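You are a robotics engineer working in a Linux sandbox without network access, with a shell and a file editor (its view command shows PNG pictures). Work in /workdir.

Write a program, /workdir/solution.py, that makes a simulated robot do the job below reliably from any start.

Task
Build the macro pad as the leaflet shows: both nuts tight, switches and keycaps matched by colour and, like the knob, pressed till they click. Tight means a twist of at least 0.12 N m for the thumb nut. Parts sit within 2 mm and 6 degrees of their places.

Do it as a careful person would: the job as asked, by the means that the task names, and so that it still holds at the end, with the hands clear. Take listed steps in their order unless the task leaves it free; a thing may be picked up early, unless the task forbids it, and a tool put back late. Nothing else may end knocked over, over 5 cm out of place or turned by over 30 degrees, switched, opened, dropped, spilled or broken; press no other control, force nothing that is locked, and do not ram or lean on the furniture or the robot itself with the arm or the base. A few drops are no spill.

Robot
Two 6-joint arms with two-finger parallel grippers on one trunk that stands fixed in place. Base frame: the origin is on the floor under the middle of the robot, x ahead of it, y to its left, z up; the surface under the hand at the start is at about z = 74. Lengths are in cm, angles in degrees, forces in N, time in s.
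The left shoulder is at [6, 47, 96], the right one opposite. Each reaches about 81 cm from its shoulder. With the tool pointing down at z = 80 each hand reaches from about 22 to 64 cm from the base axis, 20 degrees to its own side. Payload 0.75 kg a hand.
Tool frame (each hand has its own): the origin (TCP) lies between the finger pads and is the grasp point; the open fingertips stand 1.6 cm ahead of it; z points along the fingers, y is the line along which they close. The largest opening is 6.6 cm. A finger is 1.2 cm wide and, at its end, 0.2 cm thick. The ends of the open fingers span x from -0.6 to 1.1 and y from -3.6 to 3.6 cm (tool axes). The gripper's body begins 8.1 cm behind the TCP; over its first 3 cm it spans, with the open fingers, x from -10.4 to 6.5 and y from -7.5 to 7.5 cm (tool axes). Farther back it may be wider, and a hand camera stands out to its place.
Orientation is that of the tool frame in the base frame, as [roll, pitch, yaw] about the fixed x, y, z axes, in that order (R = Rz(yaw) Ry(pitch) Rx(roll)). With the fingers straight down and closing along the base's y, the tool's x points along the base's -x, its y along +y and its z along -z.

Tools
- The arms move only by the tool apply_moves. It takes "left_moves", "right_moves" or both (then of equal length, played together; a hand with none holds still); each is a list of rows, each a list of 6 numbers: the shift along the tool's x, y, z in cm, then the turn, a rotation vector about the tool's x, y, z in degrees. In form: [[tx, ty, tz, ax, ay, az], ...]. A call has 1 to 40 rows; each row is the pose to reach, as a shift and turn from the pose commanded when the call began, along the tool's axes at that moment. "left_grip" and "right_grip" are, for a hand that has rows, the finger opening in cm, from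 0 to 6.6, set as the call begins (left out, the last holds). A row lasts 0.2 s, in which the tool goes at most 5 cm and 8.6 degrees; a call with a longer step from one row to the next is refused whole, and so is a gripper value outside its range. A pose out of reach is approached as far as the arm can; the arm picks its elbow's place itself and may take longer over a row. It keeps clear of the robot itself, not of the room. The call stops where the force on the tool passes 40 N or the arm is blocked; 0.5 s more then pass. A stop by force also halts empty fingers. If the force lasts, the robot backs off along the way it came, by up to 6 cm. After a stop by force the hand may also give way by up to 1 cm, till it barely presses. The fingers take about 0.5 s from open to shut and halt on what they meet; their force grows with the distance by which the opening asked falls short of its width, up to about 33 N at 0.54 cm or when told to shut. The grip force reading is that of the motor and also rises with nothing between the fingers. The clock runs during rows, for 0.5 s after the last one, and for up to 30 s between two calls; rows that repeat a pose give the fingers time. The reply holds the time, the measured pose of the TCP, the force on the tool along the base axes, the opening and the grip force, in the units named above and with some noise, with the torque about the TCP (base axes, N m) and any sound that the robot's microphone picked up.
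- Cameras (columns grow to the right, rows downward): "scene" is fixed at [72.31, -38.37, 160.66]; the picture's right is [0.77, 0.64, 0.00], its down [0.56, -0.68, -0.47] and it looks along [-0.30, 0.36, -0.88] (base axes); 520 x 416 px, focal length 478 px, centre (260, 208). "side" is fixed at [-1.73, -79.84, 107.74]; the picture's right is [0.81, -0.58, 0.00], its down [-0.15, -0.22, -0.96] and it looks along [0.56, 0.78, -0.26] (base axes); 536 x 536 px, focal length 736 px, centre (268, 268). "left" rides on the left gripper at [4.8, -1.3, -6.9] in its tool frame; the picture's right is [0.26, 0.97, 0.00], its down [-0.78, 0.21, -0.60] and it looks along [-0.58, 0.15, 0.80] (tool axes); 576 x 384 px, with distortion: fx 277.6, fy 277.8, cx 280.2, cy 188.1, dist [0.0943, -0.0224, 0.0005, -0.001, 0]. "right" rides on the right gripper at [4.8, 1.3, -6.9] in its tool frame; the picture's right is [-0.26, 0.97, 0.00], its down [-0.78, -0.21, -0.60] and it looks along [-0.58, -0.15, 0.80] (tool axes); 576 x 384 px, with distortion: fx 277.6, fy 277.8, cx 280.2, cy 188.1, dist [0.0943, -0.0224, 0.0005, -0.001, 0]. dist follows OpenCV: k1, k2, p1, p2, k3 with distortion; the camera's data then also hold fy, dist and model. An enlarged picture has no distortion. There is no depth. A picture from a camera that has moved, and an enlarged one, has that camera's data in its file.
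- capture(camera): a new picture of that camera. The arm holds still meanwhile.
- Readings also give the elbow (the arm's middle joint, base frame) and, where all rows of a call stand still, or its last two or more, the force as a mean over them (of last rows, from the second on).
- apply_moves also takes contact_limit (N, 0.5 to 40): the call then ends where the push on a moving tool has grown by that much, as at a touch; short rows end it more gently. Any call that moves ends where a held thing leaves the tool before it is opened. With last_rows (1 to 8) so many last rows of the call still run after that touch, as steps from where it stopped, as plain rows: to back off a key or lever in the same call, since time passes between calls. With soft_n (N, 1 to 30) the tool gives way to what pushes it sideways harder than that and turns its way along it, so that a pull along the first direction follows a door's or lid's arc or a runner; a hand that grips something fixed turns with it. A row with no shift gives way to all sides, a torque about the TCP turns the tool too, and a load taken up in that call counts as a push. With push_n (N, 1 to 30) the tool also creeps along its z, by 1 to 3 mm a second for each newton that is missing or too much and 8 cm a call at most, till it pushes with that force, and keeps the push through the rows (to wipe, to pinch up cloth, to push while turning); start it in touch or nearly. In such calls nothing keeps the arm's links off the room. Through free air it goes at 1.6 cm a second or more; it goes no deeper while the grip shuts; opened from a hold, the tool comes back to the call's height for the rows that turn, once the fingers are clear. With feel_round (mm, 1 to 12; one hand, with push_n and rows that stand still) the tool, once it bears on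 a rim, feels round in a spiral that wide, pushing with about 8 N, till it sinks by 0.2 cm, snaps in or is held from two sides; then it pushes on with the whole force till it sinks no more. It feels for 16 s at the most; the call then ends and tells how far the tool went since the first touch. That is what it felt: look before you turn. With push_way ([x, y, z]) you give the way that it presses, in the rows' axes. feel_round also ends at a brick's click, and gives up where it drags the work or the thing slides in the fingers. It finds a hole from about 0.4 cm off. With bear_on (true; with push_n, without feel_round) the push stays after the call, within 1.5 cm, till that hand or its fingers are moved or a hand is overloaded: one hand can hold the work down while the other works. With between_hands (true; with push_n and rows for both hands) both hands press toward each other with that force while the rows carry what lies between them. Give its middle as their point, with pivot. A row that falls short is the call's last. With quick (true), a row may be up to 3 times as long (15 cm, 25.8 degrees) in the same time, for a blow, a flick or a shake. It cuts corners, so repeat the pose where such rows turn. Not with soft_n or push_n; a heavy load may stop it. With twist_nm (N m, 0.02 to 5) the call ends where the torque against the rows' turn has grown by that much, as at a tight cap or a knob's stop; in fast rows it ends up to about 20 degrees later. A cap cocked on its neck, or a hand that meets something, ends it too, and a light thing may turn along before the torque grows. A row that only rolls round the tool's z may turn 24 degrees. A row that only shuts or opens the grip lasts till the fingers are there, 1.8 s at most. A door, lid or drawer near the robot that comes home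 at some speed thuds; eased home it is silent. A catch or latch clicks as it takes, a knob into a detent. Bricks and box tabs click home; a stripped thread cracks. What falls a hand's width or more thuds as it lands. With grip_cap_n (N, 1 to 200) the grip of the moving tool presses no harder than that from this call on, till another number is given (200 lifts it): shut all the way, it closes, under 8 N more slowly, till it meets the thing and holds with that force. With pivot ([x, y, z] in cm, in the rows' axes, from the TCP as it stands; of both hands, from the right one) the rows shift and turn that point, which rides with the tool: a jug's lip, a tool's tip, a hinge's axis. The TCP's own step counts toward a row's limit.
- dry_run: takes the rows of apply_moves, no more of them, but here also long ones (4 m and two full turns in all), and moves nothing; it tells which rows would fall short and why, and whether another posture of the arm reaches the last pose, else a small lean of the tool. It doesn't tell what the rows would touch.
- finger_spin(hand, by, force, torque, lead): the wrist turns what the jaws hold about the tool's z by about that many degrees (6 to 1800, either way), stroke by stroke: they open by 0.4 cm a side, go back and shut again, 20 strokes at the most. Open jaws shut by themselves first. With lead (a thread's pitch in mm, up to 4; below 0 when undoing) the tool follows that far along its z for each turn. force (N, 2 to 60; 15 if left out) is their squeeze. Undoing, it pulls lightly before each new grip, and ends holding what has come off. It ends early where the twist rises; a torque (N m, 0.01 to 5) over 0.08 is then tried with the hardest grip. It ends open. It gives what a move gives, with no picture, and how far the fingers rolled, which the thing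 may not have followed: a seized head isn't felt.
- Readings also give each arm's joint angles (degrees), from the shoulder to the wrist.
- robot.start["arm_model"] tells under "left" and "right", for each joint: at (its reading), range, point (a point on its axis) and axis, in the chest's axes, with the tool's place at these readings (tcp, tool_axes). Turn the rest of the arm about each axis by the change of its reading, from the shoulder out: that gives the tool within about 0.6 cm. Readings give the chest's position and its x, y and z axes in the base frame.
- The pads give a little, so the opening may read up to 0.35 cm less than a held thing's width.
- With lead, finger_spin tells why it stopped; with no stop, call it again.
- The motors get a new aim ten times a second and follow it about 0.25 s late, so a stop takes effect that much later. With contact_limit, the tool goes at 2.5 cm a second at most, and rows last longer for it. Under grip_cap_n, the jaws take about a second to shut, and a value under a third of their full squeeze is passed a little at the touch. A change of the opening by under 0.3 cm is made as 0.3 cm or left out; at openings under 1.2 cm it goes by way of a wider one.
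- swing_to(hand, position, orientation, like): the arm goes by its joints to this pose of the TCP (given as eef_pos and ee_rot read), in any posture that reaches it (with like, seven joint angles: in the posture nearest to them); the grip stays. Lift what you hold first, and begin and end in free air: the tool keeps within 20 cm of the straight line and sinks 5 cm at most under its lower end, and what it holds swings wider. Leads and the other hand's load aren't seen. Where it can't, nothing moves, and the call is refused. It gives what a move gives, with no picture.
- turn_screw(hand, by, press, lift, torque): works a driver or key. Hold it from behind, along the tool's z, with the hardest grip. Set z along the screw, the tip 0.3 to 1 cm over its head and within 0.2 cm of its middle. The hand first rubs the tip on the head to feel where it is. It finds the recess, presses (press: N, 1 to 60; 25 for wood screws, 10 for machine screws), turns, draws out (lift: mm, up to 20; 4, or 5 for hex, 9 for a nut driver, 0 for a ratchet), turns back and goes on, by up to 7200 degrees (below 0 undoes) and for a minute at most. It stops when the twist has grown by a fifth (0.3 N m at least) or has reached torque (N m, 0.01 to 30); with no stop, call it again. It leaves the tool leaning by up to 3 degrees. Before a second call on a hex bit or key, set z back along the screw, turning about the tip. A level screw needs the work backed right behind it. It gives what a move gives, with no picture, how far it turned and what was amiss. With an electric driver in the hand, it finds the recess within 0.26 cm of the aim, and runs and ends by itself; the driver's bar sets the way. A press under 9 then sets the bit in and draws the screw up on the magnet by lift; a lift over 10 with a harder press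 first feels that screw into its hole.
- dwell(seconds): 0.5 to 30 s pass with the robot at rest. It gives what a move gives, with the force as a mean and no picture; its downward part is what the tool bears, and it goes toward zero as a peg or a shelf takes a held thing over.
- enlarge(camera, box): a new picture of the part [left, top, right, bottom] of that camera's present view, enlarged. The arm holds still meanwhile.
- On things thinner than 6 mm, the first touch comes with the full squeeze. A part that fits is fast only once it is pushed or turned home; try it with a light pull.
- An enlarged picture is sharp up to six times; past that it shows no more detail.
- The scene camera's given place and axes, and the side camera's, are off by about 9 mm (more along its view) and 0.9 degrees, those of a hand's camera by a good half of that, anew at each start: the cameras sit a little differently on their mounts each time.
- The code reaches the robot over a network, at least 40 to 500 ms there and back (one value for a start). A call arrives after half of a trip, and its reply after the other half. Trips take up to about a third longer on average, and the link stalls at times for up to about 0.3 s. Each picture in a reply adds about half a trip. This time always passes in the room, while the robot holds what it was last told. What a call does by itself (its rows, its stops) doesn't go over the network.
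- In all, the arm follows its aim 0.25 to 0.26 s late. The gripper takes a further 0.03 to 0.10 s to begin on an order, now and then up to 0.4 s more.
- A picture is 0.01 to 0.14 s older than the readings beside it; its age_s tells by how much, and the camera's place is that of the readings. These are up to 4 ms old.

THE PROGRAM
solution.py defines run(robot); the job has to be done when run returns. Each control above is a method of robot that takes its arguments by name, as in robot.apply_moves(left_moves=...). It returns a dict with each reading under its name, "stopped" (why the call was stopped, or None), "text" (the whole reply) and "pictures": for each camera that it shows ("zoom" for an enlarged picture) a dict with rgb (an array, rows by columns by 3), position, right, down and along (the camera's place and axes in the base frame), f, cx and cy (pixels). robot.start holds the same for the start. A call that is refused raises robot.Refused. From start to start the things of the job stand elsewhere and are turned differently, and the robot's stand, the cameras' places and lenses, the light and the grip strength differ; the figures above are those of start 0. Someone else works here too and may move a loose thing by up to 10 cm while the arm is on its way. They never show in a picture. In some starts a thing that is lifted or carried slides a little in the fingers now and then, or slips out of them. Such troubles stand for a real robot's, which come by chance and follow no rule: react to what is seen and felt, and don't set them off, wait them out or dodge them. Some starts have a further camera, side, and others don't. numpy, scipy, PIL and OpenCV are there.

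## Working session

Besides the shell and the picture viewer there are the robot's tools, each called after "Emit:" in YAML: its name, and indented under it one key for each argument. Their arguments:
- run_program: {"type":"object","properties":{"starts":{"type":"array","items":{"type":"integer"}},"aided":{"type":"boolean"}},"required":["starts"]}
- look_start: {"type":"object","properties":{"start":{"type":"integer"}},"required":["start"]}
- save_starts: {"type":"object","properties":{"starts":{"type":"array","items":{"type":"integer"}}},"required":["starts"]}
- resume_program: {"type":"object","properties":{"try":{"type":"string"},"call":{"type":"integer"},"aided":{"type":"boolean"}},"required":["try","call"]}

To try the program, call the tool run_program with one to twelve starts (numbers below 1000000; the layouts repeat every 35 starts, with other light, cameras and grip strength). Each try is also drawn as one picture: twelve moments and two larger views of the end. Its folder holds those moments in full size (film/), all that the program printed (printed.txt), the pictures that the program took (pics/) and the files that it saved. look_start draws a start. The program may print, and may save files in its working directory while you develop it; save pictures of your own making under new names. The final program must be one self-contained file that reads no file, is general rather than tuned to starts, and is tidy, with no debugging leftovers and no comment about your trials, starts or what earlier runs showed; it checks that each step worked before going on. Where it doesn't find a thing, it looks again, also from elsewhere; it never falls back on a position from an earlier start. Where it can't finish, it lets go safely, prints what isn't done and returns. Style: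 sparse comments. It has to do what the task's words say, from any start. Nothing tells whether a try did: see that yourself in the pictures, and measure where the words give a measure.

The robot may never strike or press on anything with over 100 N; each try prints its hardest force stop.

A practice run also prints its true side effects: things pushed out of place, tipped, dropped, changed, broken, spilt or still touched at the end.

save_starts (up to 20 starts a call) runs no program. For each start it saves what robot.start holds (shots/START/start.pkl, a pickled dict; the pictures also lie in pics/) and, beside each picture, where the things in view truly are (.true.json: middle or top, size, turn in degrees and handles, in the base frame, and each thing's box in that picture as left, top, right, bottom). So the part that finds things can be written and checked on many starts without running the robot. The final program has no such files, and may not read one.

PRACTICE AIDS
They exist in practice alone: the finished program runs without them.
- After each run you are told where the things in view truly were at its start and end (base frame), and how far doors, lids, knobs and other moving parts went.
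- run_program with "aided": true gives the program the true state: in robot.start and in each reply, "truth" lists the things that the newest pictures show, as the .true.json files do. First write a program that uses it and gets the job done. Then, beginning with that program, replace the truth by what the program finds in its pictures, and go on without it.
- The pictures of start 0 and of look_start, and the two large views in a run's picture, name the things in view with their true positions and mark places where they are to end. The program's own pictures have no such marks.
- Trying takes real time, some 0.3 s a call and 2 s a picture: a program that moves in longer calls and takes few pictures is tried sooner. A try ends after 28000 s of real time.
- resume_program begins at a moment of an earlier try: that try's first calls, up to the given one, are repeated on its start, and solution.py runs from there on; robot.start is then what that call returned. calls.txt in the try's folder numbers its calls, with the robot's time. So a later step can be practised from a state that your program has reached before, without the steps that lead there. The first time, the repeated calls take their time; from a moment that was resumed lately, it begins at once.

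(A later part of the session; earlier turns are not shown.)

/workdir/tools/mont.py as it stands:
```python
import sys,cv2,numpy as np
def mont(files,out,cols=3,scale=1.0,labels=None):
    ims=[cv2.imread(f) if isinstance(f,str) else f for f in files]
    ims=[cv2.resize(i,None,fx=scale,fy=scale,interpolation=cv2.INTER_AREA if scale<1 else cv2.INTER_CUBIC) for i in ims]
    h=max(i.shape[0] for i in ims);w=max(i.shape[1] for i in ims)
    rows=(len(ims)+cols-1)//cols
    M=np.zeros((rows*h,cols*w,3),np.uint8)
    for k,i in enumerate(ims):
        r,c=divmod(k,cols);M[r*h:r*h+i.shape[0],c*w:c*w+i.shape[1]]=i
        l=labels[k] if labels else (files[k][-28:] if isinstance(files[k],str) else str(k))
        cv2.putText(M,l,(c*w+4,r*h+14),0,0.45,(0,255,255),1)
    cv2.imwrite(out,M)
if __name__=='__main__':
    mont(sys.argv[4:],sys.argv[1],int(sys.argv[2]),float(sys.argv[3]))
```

View /workdir/view/m1.png

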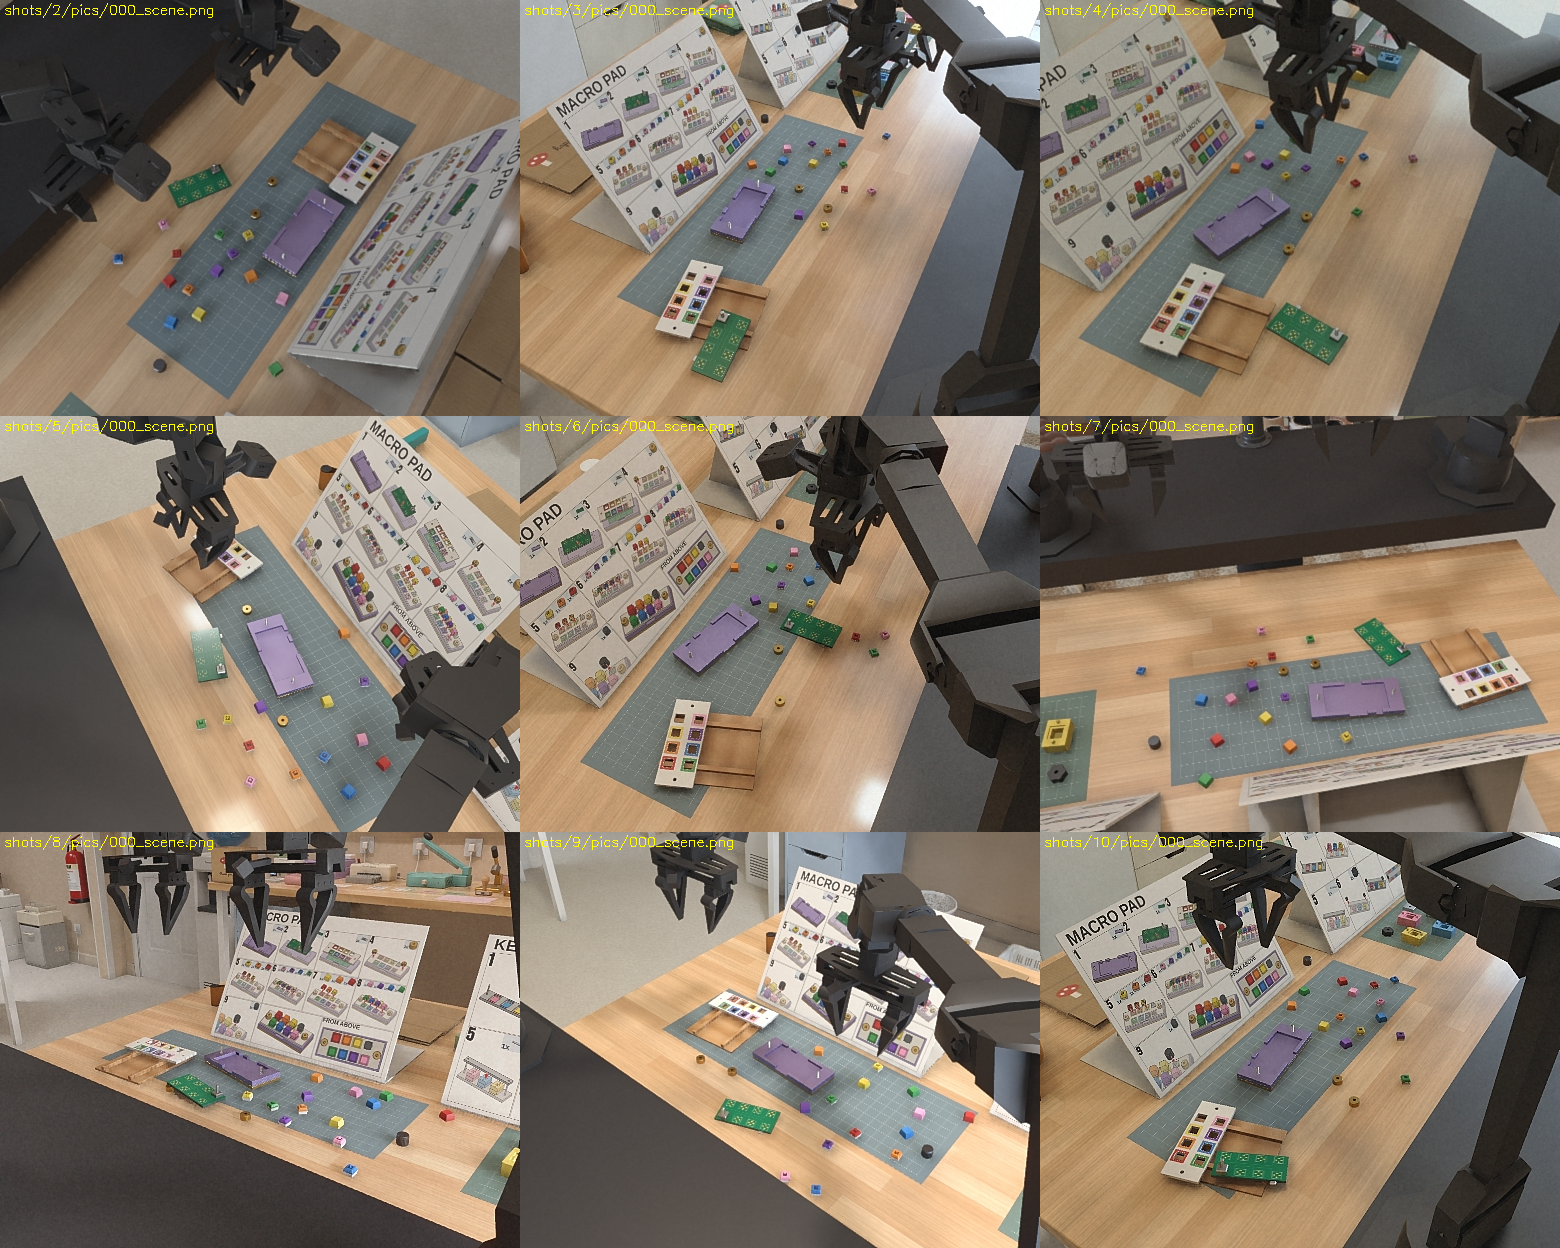

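```bash
cd /workdir; python3 tools/mont.py view/m1.png 4 0.9 $(for i in $(seq 11 22); do echo shots/$i/pics/000_scene.png; done); python3 tools/mont.py view/m2.png 4 0.9 $(for i in $(seq 23 34); do echo shots/$i/pics/000_scene.png; done)
python3 - <<'E'
import json,glob,pickle
for i in range(35):
    T={}
    for f in glob.glob(f'/workdir/shots/{i}/pics/*.true.json'):
        for t in json.load(open(f))['things']:
            T[(t['name'],tuple(t['centre']))]=t
    o=f'{i:2d} '
    for n in('macro pad case','circuit board','switch plate'):
        for k,t in T.items():
            if t['name']==n: o+=f"{n[:4]} {t['centre']} y{t['yaw']:.0f} t{t['tilt']} | "
    sm=[t for t in T.values() if t['name'] in('pad switch','pad keycap','thumb nut')]
    o+=f" n={len(sm)} x[{min(t['centre'][0] for t in sm)},{max(t['centre'][0] for t in sm)}] y[{min(t['centre'][1] for t in sm)},{max(t['centre'][1] for t in sm)}]"
    o+=str([(t['name'],t['centre'],t['tilt']) for t in sm if t['tilt']>0 or t['foot_top_z'][0]>74.1])
    print(o)
E
```

```text
 0 macr [53.7, -0.1, 75.6] y-90 t0 | circ [40.5, 14.5, 76.4] y-151 t19 | swit [49.5, 21.2, 75.5] y-79 t0 |  n=13 x[28.1,53.5] y[-28.8,3.1][]
 1 macr [46.1, 14.9, 75.6] y-92 t0 | circ [38.8, 38.8, 76.3] y58 t13 | swit [47.7, 45.8, 75.5] y-53 t0 |  n=13 x[23.3,51.2] y[-18.2,29.0][]
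 2 macr [51.9, 11.2, 75.6] y-91 t0 | circ [30.7, 8.7, 75.3] y61 t0 | swit [54.0, 28.3, 75.5] y-92 t0 |  n=13 x[28.6,45.8] y[-14.1,16.7][]
 3 macr [53.6, 16.0, 75.6] y-85 t0 | circ [41.7, 43.9, 76.2] y-85 t9 | swit [50.5, 38.7, 75.5] y-78 t0 |  n=13 x[33.7,54.1] y[-20.4,12.7][]
 4 macr [51.9, 19.6, 75.6] y-110 t0 | circ [33.5, 33.4, 75.3] y172 t0 | swit [51.0, 38.3, 75.5] y-85 t0 |  n=13 x[31.4,62.3] y[-14.5,21.2][]
 5 macr [44.4, 3.0, 75.6] y-99 t0 | circ [34.0, 9.4, 75.3] y-108 t0 | swit [47.7, 29.0, 75.5] y-77 t0 |  n=13 x[26.6,54.7] y[-23.3,14.6][]
 6 macr [54.9, 13.4, 75.6] y-105 t0 | circ [40.5, 3.4, 75.3] y0 t0 | swit [48.9, 33.9, 75.5] y-70 t0 |  n=13 x[27.5,53.1] y[-21.9,20.1][]
 7 macr [52.7, 7.8, 75.6] y-95 t0 | circ [40.5, 16.4, 75.3] y23 t0 | swit [53.3, 30.8, 75.5] y-81 t0 |  n=13 x[34.3,59.3] y[-28.3,4.7][]
 8 macr [48.8, 15.9, 75.6] y-104 t0 | circ [37.0, 16.1, 75.9] y-99 t6 | swit [44.7, 34.0, 75.5] y-88 t0 |  n=13 x[31.9,54.7] y[-22.5,21.2][]
 9 macr [45.2, 9.4, 75.6] y-93 t0 | circ [29.7, 7.2, 75.3] y111 t0 | swit [51.9, 28.8, 75.5] y-85 t0 |  n=13 x[23.9,55.6] y[-22.8,24.6][]
10 macr [48.6, 20.9, 75.6] y-83 t0 | circ [37.1, 43.2, 76.5] y30 t12 | swit [46.5, 43.4, 75.5] y-72 t0 |  n=13 x[26.8,51.0] y[-12.8,22.8][]
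11 macr [52.4, 13.8, 75.6] y-162 t0 | circ [45.5, 36.6, 76.1] y-55 t8 | swit [54.5, 31.6, 75.5] y-67 t0 |  n=13 x[31.2,59.1] y[-30.5,15.8][]
12 macr [53.8, 10.6, 75.6] y90 t0 | circ [37.2, 24.4, 75.3] y-135 t0 | swit [56.3, 28.5, 75.5] y-90 t0 |  n=13 x[31.3,60.9] y[-22.5,9.0][]
13 macr [52.6, 12.8, 75.6] y-85 t0 | circ [38.4, 23.9, 75.3] y-78 t0 | swit [54.0, 33.0, 75.5] y-97 t0 |  n=13 x[32.4,55.6] y[-20.4,15.2][]
14 macr [46.0, 13.3, 75.6] y-88 t0 | circ [36.8, 39.6, 76.2] y-107 t13 | swit [50.5, 37.7, 75.5] y-92 t0 |  n=13 x[24.4,56.8] y[-14.6,23.7][]
15 macr [50.0, 5.6, 75.6] y-82 t0 | circ [39.5, 2.9, 75.3] y72 t0 | swit [49.7, 31.1, 75.5] y-105 t0 |  n=13 x[29.9,59.2] y[-24.3,21.6][]
16 macr [43.8, 11.8, 75.6] y-72 t0 | circ [37.6, 30.6, 76.3] y30 t11 | swit [49.6, 35.2, 75.5] y-96 t0 |  n=13 x[30.0,53.3] y[-20.7,24.4][]
17 macr [44.8, 10.6, 75.6] y-178 t0 | circ [29.7, 34.5, 76.0] y179 t8 | swit [46.6, 30.0, 75.5] y-87 t0 |  n=13 x[23.3,53.3] y[-15.8,19.0][]
18 macr [43.6, 20.0, 75.6] y-93 t0 | circ [31.3, 21.2, 75.3] y-143 t0 | swit [52.6, 41.4, 75.5] y-77 t0 |  n=13 x[29.5,58.3] y[-9.8,13.6][]
19 macr [47.0, 15.8, 75.6] y107 t0 | circ [38.9, 45.9, 75.3] y47 t0 | swit [49.6, 33.7, 75.5] y-116 t0 |  n=13 x[27.6,54.5] y[-25.7,12.6][]
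20 macr [49.0, 11.0, 75.6] y-78 t0 | circ [33.7, 11.1, 75.3] y168 t0 | swit [51.0, 33.0, 75.5] y-81 t0 |  n=13 x[19.6,56.8] y[-18.8,21.8][]
21 macr [47.0, 8.0, 75.6] y-90 t0 | circ [36.0, 14.2, 75.9] y-140 t11 | swit [48.9, 31.2, 75.5] y-73 t0 |  n=13 x[21.1,54.4] y[-22.2,14.0][]
22 macr [46.6, 11.1, 75.6] y-87 t0 | circ [29.5, 30.4, 76.0] y70 t13 | swit [45.0, 31.0, 75.5] y-77 t0 |  n=13 x[22.7,52.8] y[-24.1,10.7][]
23 macr [51.9, 1.2, 75.6] y99 t0 | circ [32.3, 24.0, 76.0] y178 t11 | swit [46.5, 23.9, 75.5] y-87 t0 |  n=13 x[22.5,50.4] y[-30.8,12.0][]
24 macr [45.1, 3.3, 75.6] y-114 t0 | circ [29.2, 7.9, 76.0] y64 t19 | swit [50.8, 24.9, 75.5] y-71 t0 |  n=13 x[25.6,53.9] y[-28.3,7.1][]
25 macr [50.1, 16.1, 75.6] y-77 t0 | circ [29.2, 28.4, 75.3] y116 t0 | swit [48.3, 34.7, 75.5] y-103 t0 |  n=13 x[26.3,46.4] y[-20.7,13.7][]
26 macr [54.4, 10.3, 75.6] y117 t0 | circ [37.2, 30.9, 75.5] y-160 t3 | swit [54.6, 30.6, 75.5] y-92 t0 |  n=13 x[29.5,59.8] y[-27.2,14.4][]
27 macr [49.3, 4.9, 75.6] y123 t0 | circ [33.5, 4.4, 76.0] y122 t8 | swit [45.2, 25.4, 75.5] y-89 t0 |  n=13 x[24.2,56.0] y[-26.3,-5.5][]
28 macr [53.1, 15.3, 75.6] y-88 t0 | circ [40.2, 14.0, 76.1] y151 t9 | swit [43.5, 33.9, 75.5] y-85 t0 |  n=13 x[34.5,60.6] y[-16.8,28.0][]
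29 macr [44.3, 18.7, 75.6] y-174 t0 | circ [37.8, 37.1, 76.0] y-29 t7 | swit [55.1, 36.5, 75.5] y-74 t0 |  n=13 x[27.2,58.3] y[-20.2,10.6][]
30 macr [49.0, 23.7, 75.6] y-105 t0 | circ [36.5, 15.0, 75.3] y-46 t0 | swit [48.9, 45.5, 75.5] y-94 t0 |  n=13 x[22.5,51.6] y[-11.7,32.1][]
31 macr [51.3, 15.2, 75.6] y-85 t0 | circ [36.8, 10.0, 75.3] y111 t0 | swit [51.5, 35.3, 75.5] y-79 t0 |  n=13 x[30.3,50.0] y[-18.3,23.2][]
32 macr [44.9, 5.5, 75.6] y98 t0 | circ [33.8, 4.1, 75.3] y-90 t0 | swit [51.2, 23.6, 75.5] y-98 t0 |  n=13 x[28.3,54.9] y[-32.9,13.2][]
33 macr [56.3, 11.0, 75.6] y77 t0 | circ [40.3, 41.2, 76.2] y149 t21 | swit [46.1, 30.8, 75.5] y-123 t0 |  n=13 x[31.0,57.2] y[-28.8,14.6][]
34 macr [55.8, 10.4, 75.6] y101 t0 | circ [37.6, 21.0, 75.3] y11 t0 | swit [58.2, 31.1, 75.5] y-82 t0 |  n=13 x[27.5,59.6] y[-27.0,9.5][]
```

View /workdir/view/m1.png

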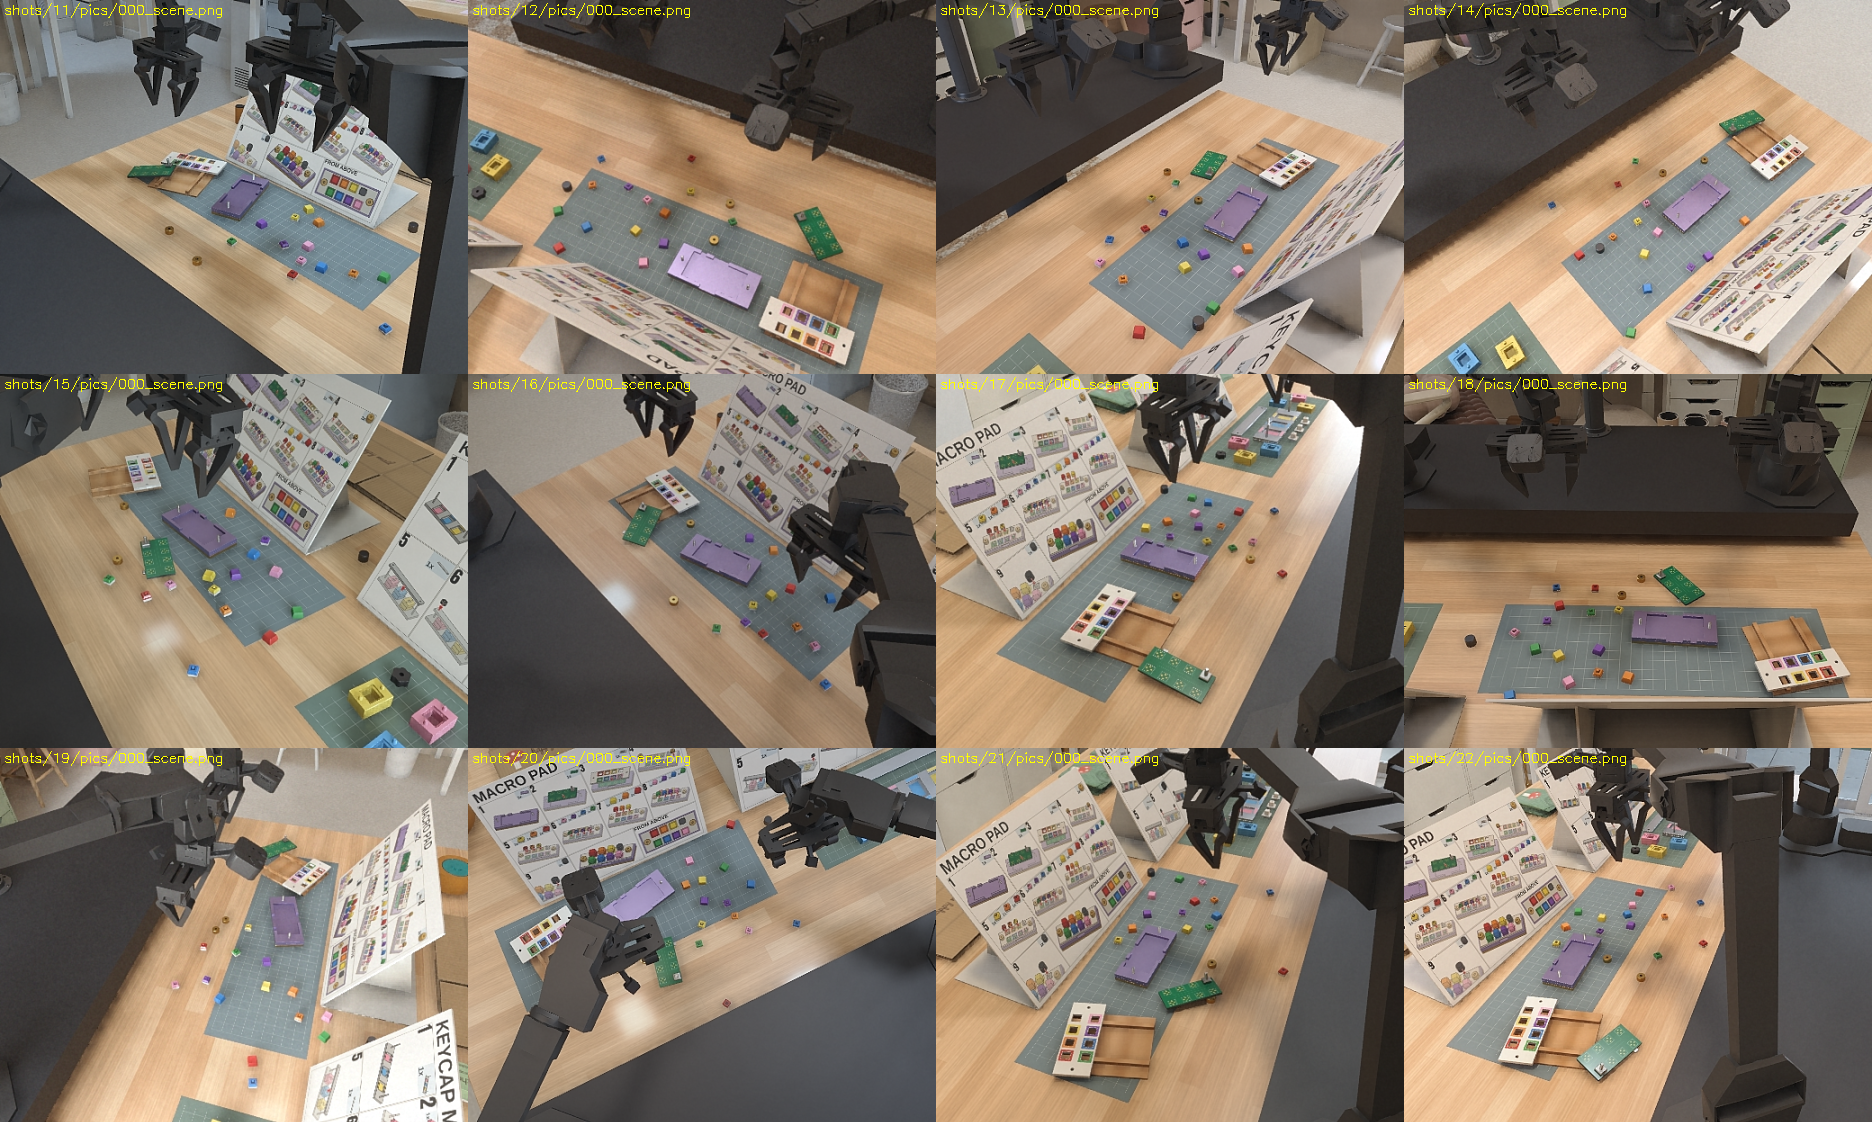

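View /workdir/view/m2.png

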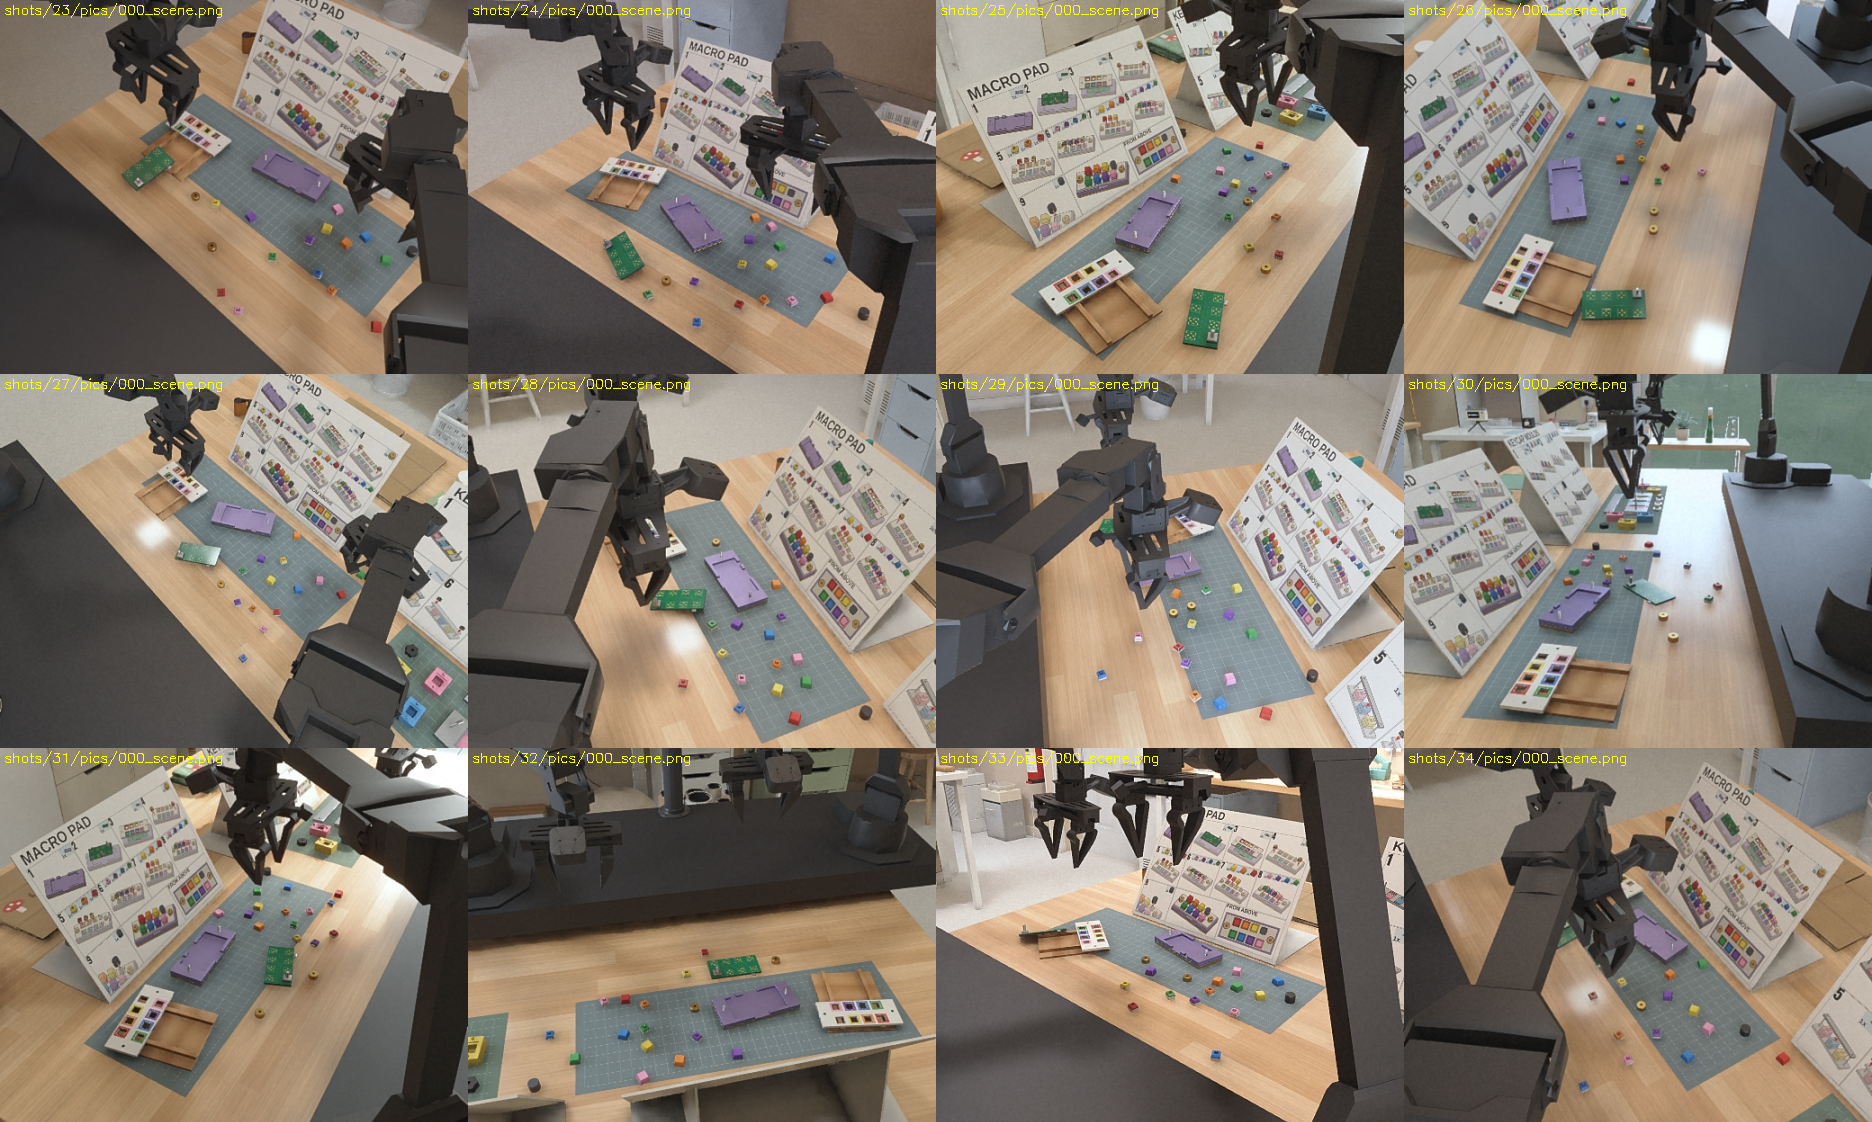

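```bash
cd /workdir; cat > solution.py <<'E'
import numpy as np, os, sys, time
def run(robot):
    print(os.getcwd(), sys.version, os.listdir('.'), os.path.exists('/workdir/tools/mont.py'))
    print([a for a in dir(robot) if not a.startswith('_')])
    print(robot.start.get('truth'))
    for box in ([290,105,536,351],[300,110,420,230],[400,120,536,256],[270,200,410,340],[370,220,500,350],[205,255,325,375],[80,240,210,370],[280,320,410,420]):
        r=robot.enlarge(camera='side',box=box)
        print({k:(v if k!='rgb' else v.shape) for k,v in r['pictures']['zoom'].items()}, list(r['pictures']))
    print(r['text'])
    r=robot.enlarge(camera='left',box=[270,40,390,200])
    print({k:(v if k!='rgb' else v.shape) for k,v in r['pictures']['zoom'].items()}, list(r['pictures']))
    r=robot.apply_moves(left_moves=[[0,0,1,0,0,0]])
    print(r['text'], list(r['pictures']))
E
```

```text
(no output)
```

Emit:
run_program:
  starts: [0]
  aided: true

```text
start 0: the program ran to its end; ended at 1 s after 10 calls; force stops 0; side effects: none; picture: runs/004_start0/film.png
truly, at the start (base frame, cm): macro pad case middle [53.7, -0.1, 75.6], turned -90.0 degrees; circuit board middle [40.5, 14.5, 76.4], turned -151.0 degrees; switch plate middle [49.5, 21.2, 75.5], turned -79.0 degrees; thumb nut middle [38.1, -16.1, 74.5], turned 19.0 degrees; thumb nut middle [44.8, 3.1, 74.5], turned -123.0 degrees; pad switch middle [36.9, -4.0, 74.8], turned 94.0 degrees; pad switch middle [33.4, -11.2, 74.8], turned -12.0 degrees; pad switch middle [37.4, -19.8, 74.8], turned 108.0 degrees; pad switch middle [28.1, -28.8, 74.8], turned 131.0 degrees; pad switch middle [46.0, -18.9, 74.8], turned -119.0 degrees; pad switch middle [38.4, -11.8, 74.8], turned -106.0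 degrees; pad switch middle [42.9, -22.5, 74.8], turned -66.0 degrees; pad keycap middle [43.6, -8.2, 74.6], turned -169.0 degrees; pad keycap middle [53.5, -17.5, 74.6], turned -151.0 degrees; pad keycap middle [49.8, -24.3, 74.6], turned -92.0 degrees; pad keycap middle [51.7, -28.2, 74.6], turned -98.0 degrees
truly, at the end (base frame, cm): macro pad case middle [53.7, -0.1, 75.6], turned -90.0 degrees; circuit board middle [40.5, 14.5, 76.4], turned -151.0 degrees; switch plate middle [49.5, 21.2, 75.5], turned -79.0 degrees; thumb nut middle [38.1, -16.1, 74.5], turned 19.0 degrees; thumb nut middle [44.8, 3.1, 74.5], turned -123.0 degrees; pad switch middle [36.9, -4.0, 74.8], turned 94.0 degrees; pad switch middle [33.4, -11.2, 74.8], turned -12.0 degrees; pad switch middle [37.4, -19.8, 74.8], turned 108.0 degrees; pad switch middle [28.1, -28.8, 74.8], turned 131.0 degrees; pad switch middle [46.0, -18.9, 74.8], turned -119.0 degrees; pad switch middle [38.4, -11.8, 74.8], turned -106.0 degrees; pad switch middle [42.9, -22.5, 74.8], turned -66.0 degrees; pad keycap middle [43.6, -8.2, 74.6], turned -169.0 degrees; pad keycap middle [53.5, -17.5, 74.6], turned -151.0 degrees; pad keycap middle [49.8, -24.3, 74.6], turned -92.0 degrees; pad keycap middle [51.7, -28.2, 74.6], turned -98.0 degrees
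ay([ 0.561 ,  0.7844, -0.2647]), 'f': 2902.0, 'cx': -520.2, 'cy': 583.3, 'age_s': 0.071, 'rgb': (536, 536, 3)} ['zoom']
{'position': array([ -1.73, -79.84, 107.74]), 'right': array([ 0.8134, -0.5817,  0.    ]), 'down': array([-0.154 , -0.2153, -0.9643]), 'along': array([ 0.561 ,  0.7844, -0.2647]), 'f': 2819.1, 'cx': -7.7, 'cy': 260.3, 'age_s': 0.074, 'rgb': (536, 536, 3)} ['zoom']
{'position': array([ -1.73, -79.84, 107.74]), 'right': array([ 0.8134, -0.5817,  0.    ]), 'down': array([-0.154 , -0.2153, -0.9643]), 'along': array([ 0.561 ,  0.7844, -0.2647]), 'f': 3035.9, 'cx': -420.6, 'cy': 197.9, 'age_s': 0.078, 'rgb': (536, 536, 3)} ['zoom']
{'position': array([ -1.73, -79.84, 107.74]), 'right': array([ 0.8134, -0.5817,  0.    ]), 'down': array([-0.154 , -0.2153, -0.9643]), 'along': array([ 0.561 ,  0.7844, -0.2647]), 'f': 3288.9, 'cx': 281.4, 'cy': 58.1, 'age_s': 0.072, 'rgb': (536, 536, 3)} ['zoom']
{'position': array([ -1.73, -79.84, 107.74]), 'right': array([ 0.8134, -0.5817,  0.    ]), 'down': array([-0.154 , -0.2153, -0.9643]), 'along': array([ 0.561 ,  0.7844, -0.2647]), 'f': 3035.9, 'cx': 775.1, 'cy': 115.4, 'age_s': 0.085, 'rgb': (536, 536, 3)} ['zoom']
{'position': array([ -1.73, -79.84, 107.74]), 'right': array([ 0.8134, -0.5817,  0.    ]), 'down': array([-0.154 , -0.2153, -0.9643]), 'along': array([ 0.561 ,  0.7844, -0.2647]), 'f': 3035.9, 'cx': -49.5, 'cy': -152.6, 'age_s': 0.089, 'rgb': (536, 536, 3)} ['zoom']
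4.12 times; it has an f, cx and cy of its own
{'position': array([ 29.59,   7.73, 109.19]), 'right': array([-0.2509,  0.9678,  0.0207]), 'down': array([0.7852, 0.191 , 0.5891]), 'along': array([ 0.5661,  0.1641, -0.8078]), 'f': 681.0, 'cx': 167.5, 'cy': 354.7, 'age_s': 0.032, 'rgb': (384, 576, 3)} ['zoom']
time: 1.4
left_eef_pos: [34.18, 9.02, 101.29]
left_ee_rot: [179.0, -0.7, 179.8]
left_wrist_force: [2.0, -3.7, 1.5]
left_ft_torque: [0.05, 0.02, -0.01]
left_width: 6.59
left_gripper_force: 0.2
left_joint angles: [53.4, 24.2, 0.0, 65.2, 0.0, 91.9, 53.2]
left_elbow: [16.59, 32.81, 120.89]
right_eef_pos: [36.24, -28.62, 99.49]
right_ee_rot: [-179.3, -0.9, -179.7]
right_wrist_force: [-0.3, -0.4, 0.1]
right_ft_torque: [0.02, -0.05, -0.01]
right_width: 6.59
right_gripper_force: 0.0
right_joint angles: [31.4, 1.0, 0.0, 101.3, -0.1, 78.8, 31.0]
right_elbow: [11.5, -43.62, 125.9]
left joints allow a turn about the tool's z of: [220.0, -120.0]
chest position: [0.01, 0.0, 96.0]
chest axes: [[1.0, 0.0, 0.0], [0.0, 1.0, 0.0], [0.0, 0.0, 1.0]] []
```

```bash
cd /workdir; ls runs/004_start0 runs/004_start0/*/; head -c 1200 runs/004_start0/printed.txt; cat runs/004_start0/calls.txt; python3 tools/mont.py view/m1.png 3 1 $(ls runs/004_start0/pics/*zoom*.png)
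```

```text
runs/004_start0:
calls.txt
film
film.png
pics
printed.txt
solution.py

runs/004_start0/film/:
00_0s.png
01_0s.png
02_0s.png
03_0s.png
04_0s.png
05_0s.png
06_1s.png
07_1s.png
08_1s.png
09_1s.png
10_1s.png
11_1s.png

runs/004_start0/pics/:
000_left.json
000_left.png
000_right.json
000_right.png
000_scene.json
000_scene.png
000_side.json
000_side.png
001_zoom.json
001_zoom.png
002_zoom.json
002_zoom.png
003_zoom.json
003_zoom.png
004_zoom.json
004_zoom.png
005_zoom.json
005_zoom.png
006_zoom.json
006_zoom.png
007_zoom.json
007_zoom.png
008_zoom.json
008_zoom.png
009_zoom.json
009_zoom.png
/workdir/runs/004_start0 3.13.15 (main, Aug  5 2026, 12:25:43) [GCC 15.3.0] ['.link', 'solution.py', 'printed.txt', 'pics'] True
['Refused', 'start']
[{'name': 'macro pad case', 'centre': [53.7, -0.1, 75.6], 'size': [15.6, 6.6, 3.3], 'yaw': -90.0, 'tilt': 0, 'foot_top_z': [74.0, 77.3]}, {'name': 'circuit board', 'centre': [40.5, 14.5, 76.4], 'size': [10.6, 5.8, 2.6], 'yaw': -151.0, 'tilt': 19, 'foot_top_z': [73.8, 79.1]}, {'name': 'switch plate', 'centre': [49.5, 21.2, 75.5], 'size': [14.8, 5.8, 0.5], 'yaw': -79.0, 'tilt': 0, 'foot_top_z': [75.3, 75.8]}, {'name': 'thumb nut', 'centre': [38.1, -16.1, 74.5], 'size': [1.8, 1.8, 1.0], 'yaw': 19.0, 'tilt': 0, 'foot_top_z': [74.0, 75.0]}, {'name': 'thumb nut', 'centre': [44.8, 3.1, 74.5], 'size': [1.8, 1.8, 1.0], 'yaw': -123.0, 'tilt': 0, 'foot_top_z': [74.0, 75.0]}, {'name': 'pad switch', 'centre': [36.9, -4.0, 74.8], 'size': [1.6, 1.6, 1.5], 'yaw': 94.0, 'tilt': 0, 'foot_top_z': [74.0, 75.5]}, {'name': 'pad switch', 'centre': [33.4, -11.2, 74.8], 'size': [1.6, 1.6, 1.5], 'yaw': -12.0, 'tilt': 0, 'foot_top_z': [74.0, 75.5]}, {'name': 'pad switch', 'centre': [37.4, -19.8, 74.8], 'size': [1.6, 1.6, 1.5], 'yaw': 108.0, 'tilt': 0, 'foot_top1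 0.1 s enlarge
2 0.1 s enlarge
3 0.2 s enlarge
4 0.2 s enlarge
5 0.3 s enlarge
6 0.4 s enlarge
7 0.5 s enlarge
8 0.5 s enlarge
9 0.6 s enlarge
10 1.4 s apply_moves
```

View /workdir/view/m1.png

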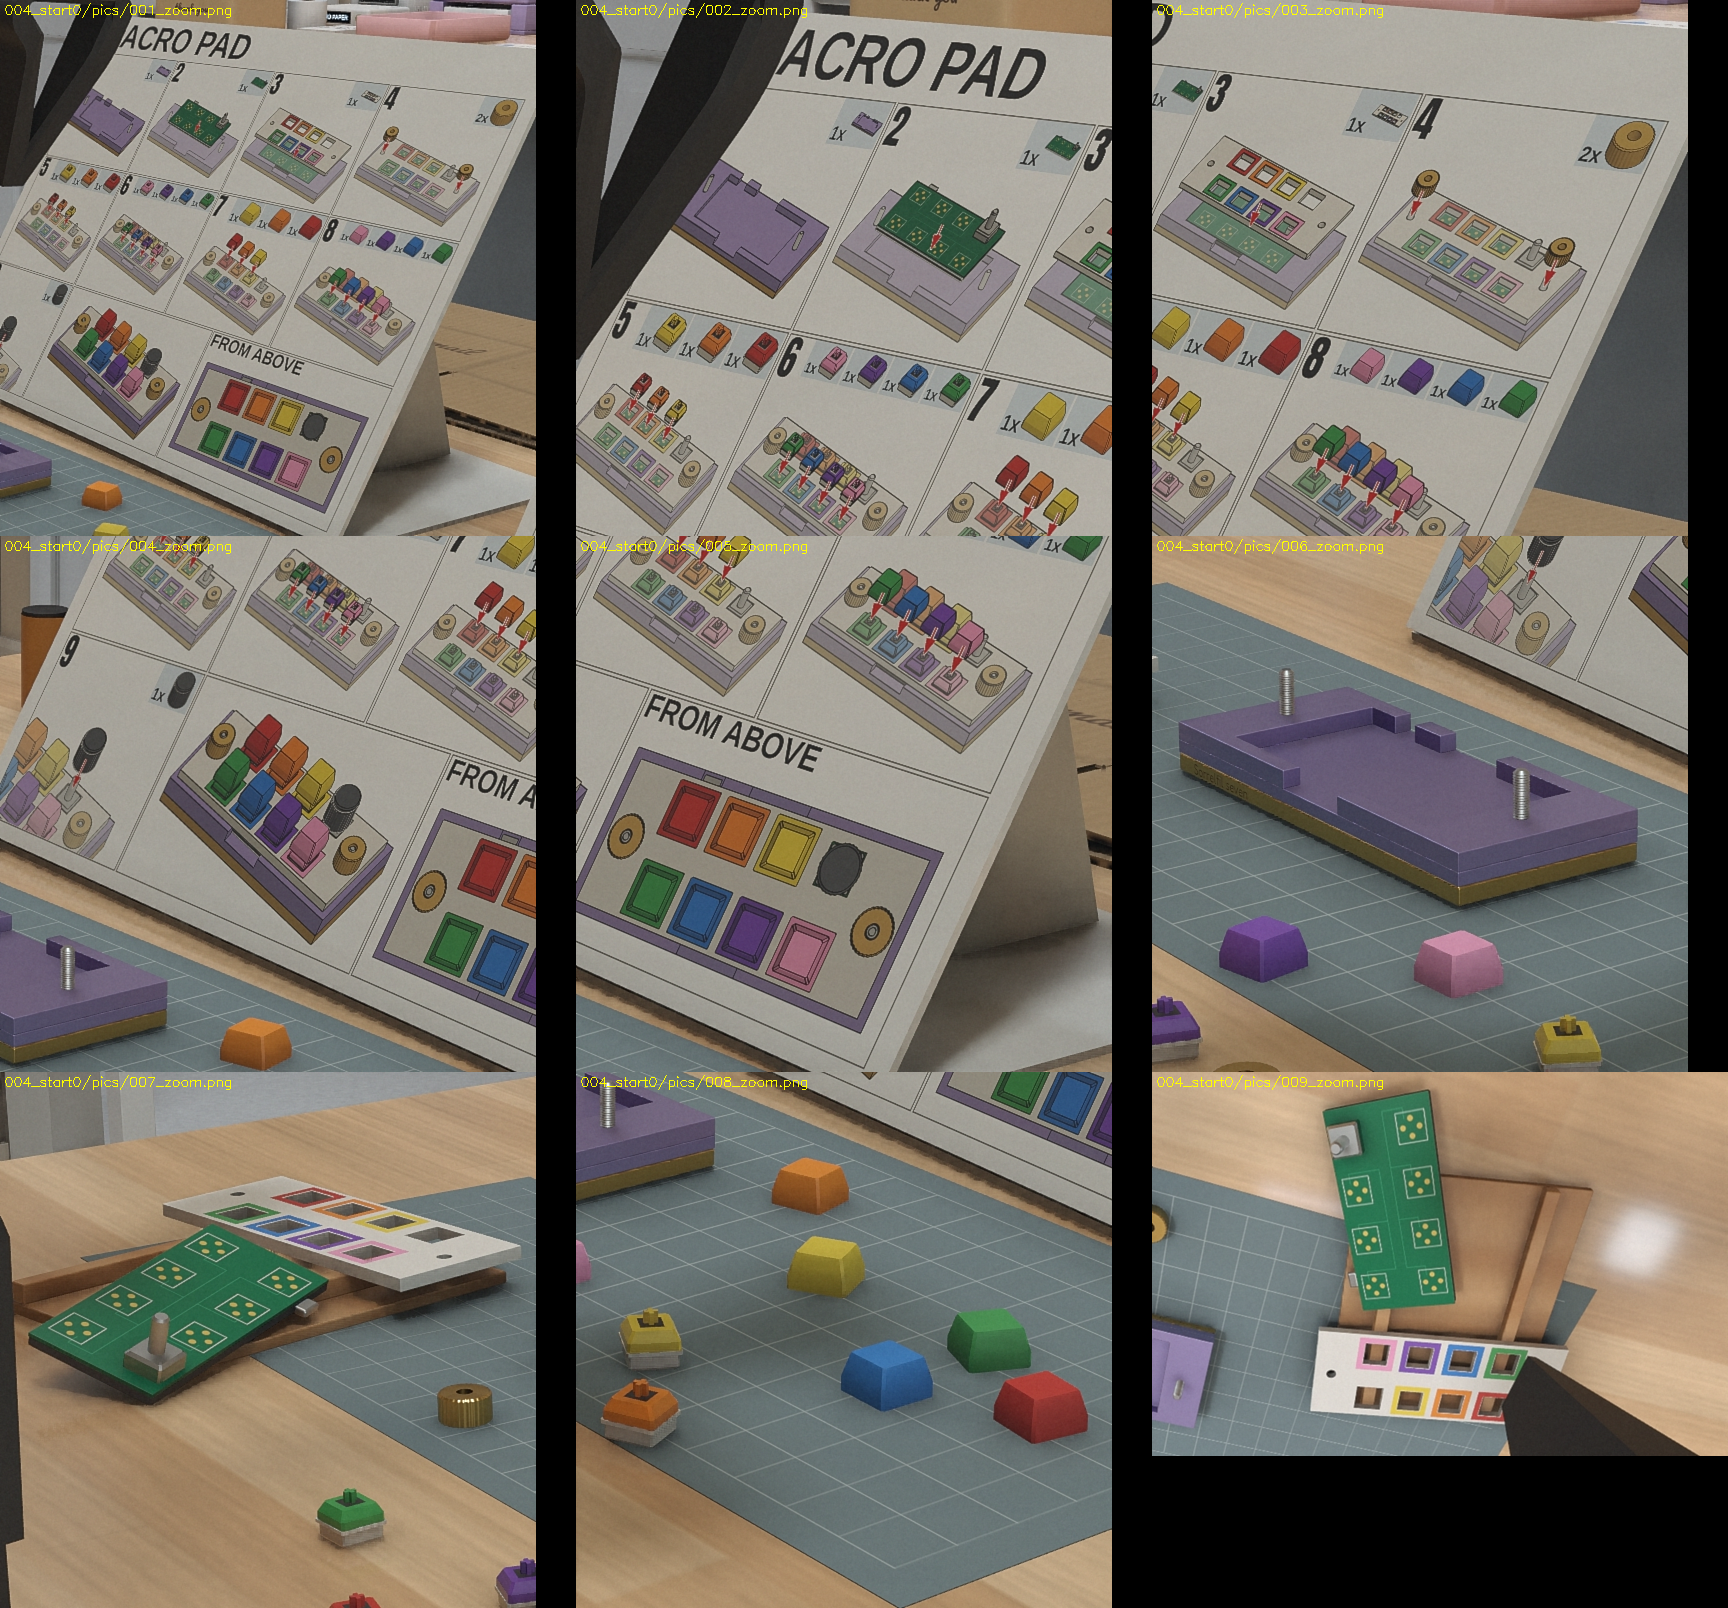

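```bash
cd /workdir; mkdir -p dev
cat > dev/lib.py <<'E'
import numpy as np, pickle, time, cv2
from scipy.spatial.transform import Rotation as Rot
def rpy(a): return Rot.from_euler('xyz',a,degrees=True).as_matrix()
def rv(v): return Rot.from_rotvec(np.radians(v)).as_matrix()
def vr(R): return np.degrees(Rot.from_matrix(R).as_rotvec())
def T(R,p):
    M=np.eye(4);M[:3,:3]=R;M[:3,3]=p;return M
def down(yaw=0,lean=0):
    return rpy([0,0,yaw])@rpy([0,-lean,0])@np.diag([-1.,1,-1])
class Bot:
    def __init__(s,robot):
        s.robot=robot;s.r=dict(robot.start);s.log=[('start',{},robot.start)]
    def call(s,name,**k):
        r=getattr(s.robot,name)(**k)
        s.r.update(r);s.log.append((name,k,{**{a:b for a,b in s.r.items() if a not in('pictures','truth')},**r}));return r
    def pose(s,h): return T(rpy(s.r[h+'_ee_rot']),s.r[h+'_eef_pos'])
    def rel(s,h,D,step=2.5,ang=6,hold=0,grip=None,**k):
        t=D[:3,3];w=vr(D[:3,:3]);n=int(max(1,np.ceil(np.linalg.norm(t)/step),np.ceil(np.linalg.norm(w)/ang)))
        n=min(n,40-hold)
        rows=[[*map(float,t*i/n),*map(float,w*i/n)] for i in range(1,n+1)];rows+=[rows[-1]]*hold
        k[h+'_moves']=rows
        if grip is not None:k[h+'_grip']=grip
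        return s.call('apply_moves',**k)
    def go(s,h,p,R,**k): return s.rel(h,np.linalg.inv(s.pose(h))@T(R,p),**k)
    def shift(s,h,d,**k): return s.rel(h,T(np.eye(3),s.pose(h)[:3,:3].T@np.array(d,float)),**k)
    def save(s): pickle.dump(s.log,open('log.pkl','wb'))
E
cat > solution.py <<'E'
import sys; sys.path.insert(0,'/workdir/dev')
from lib import *
def run(robot):
    b=Bot(robot);h='left'
    def show(tag): print(tag,b.r['time'],b.r[h+'_eef_pos'],b.r[h+'_ee_rot'],b.r[h+'_wrist_force'],b.r[h+'_joint angles'],b.r['stopped'])
    b.go('right',[30,-35,100],down(0))
    r=b.call('swing_to',hand=h,position=[30,2,84],orientation=[180,0,180]);print(r['text']);show('swing')
    b.call('dwell',seconds=2);show('dwell')
    for ax in range(3):
        for sg in (1,-1,-1,1):
            for i in range(5):
                d=np.zeros(6);d[ax]=0.1*sg
                b.call('apply_moves',left_moves=[list(d)]);show(f'ax{ax} {sg}')
    for ax in range(3,6):
        for sg in (1,-1,-1,1):
            for i in range(3):
                d=np.zeros(6);d[ax]=1.0*sg
                b.call('apply_moves',left_moves=[list(d)]);show(f'ax{ax} {sg}')
    r=b.call('capture',camera='left');print(r['text'])
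    print(robot.dry_run(left_moves=[[-20,0,0,0,0,0]])['text'])
    b.save()
E
```

```text
(no output)
```

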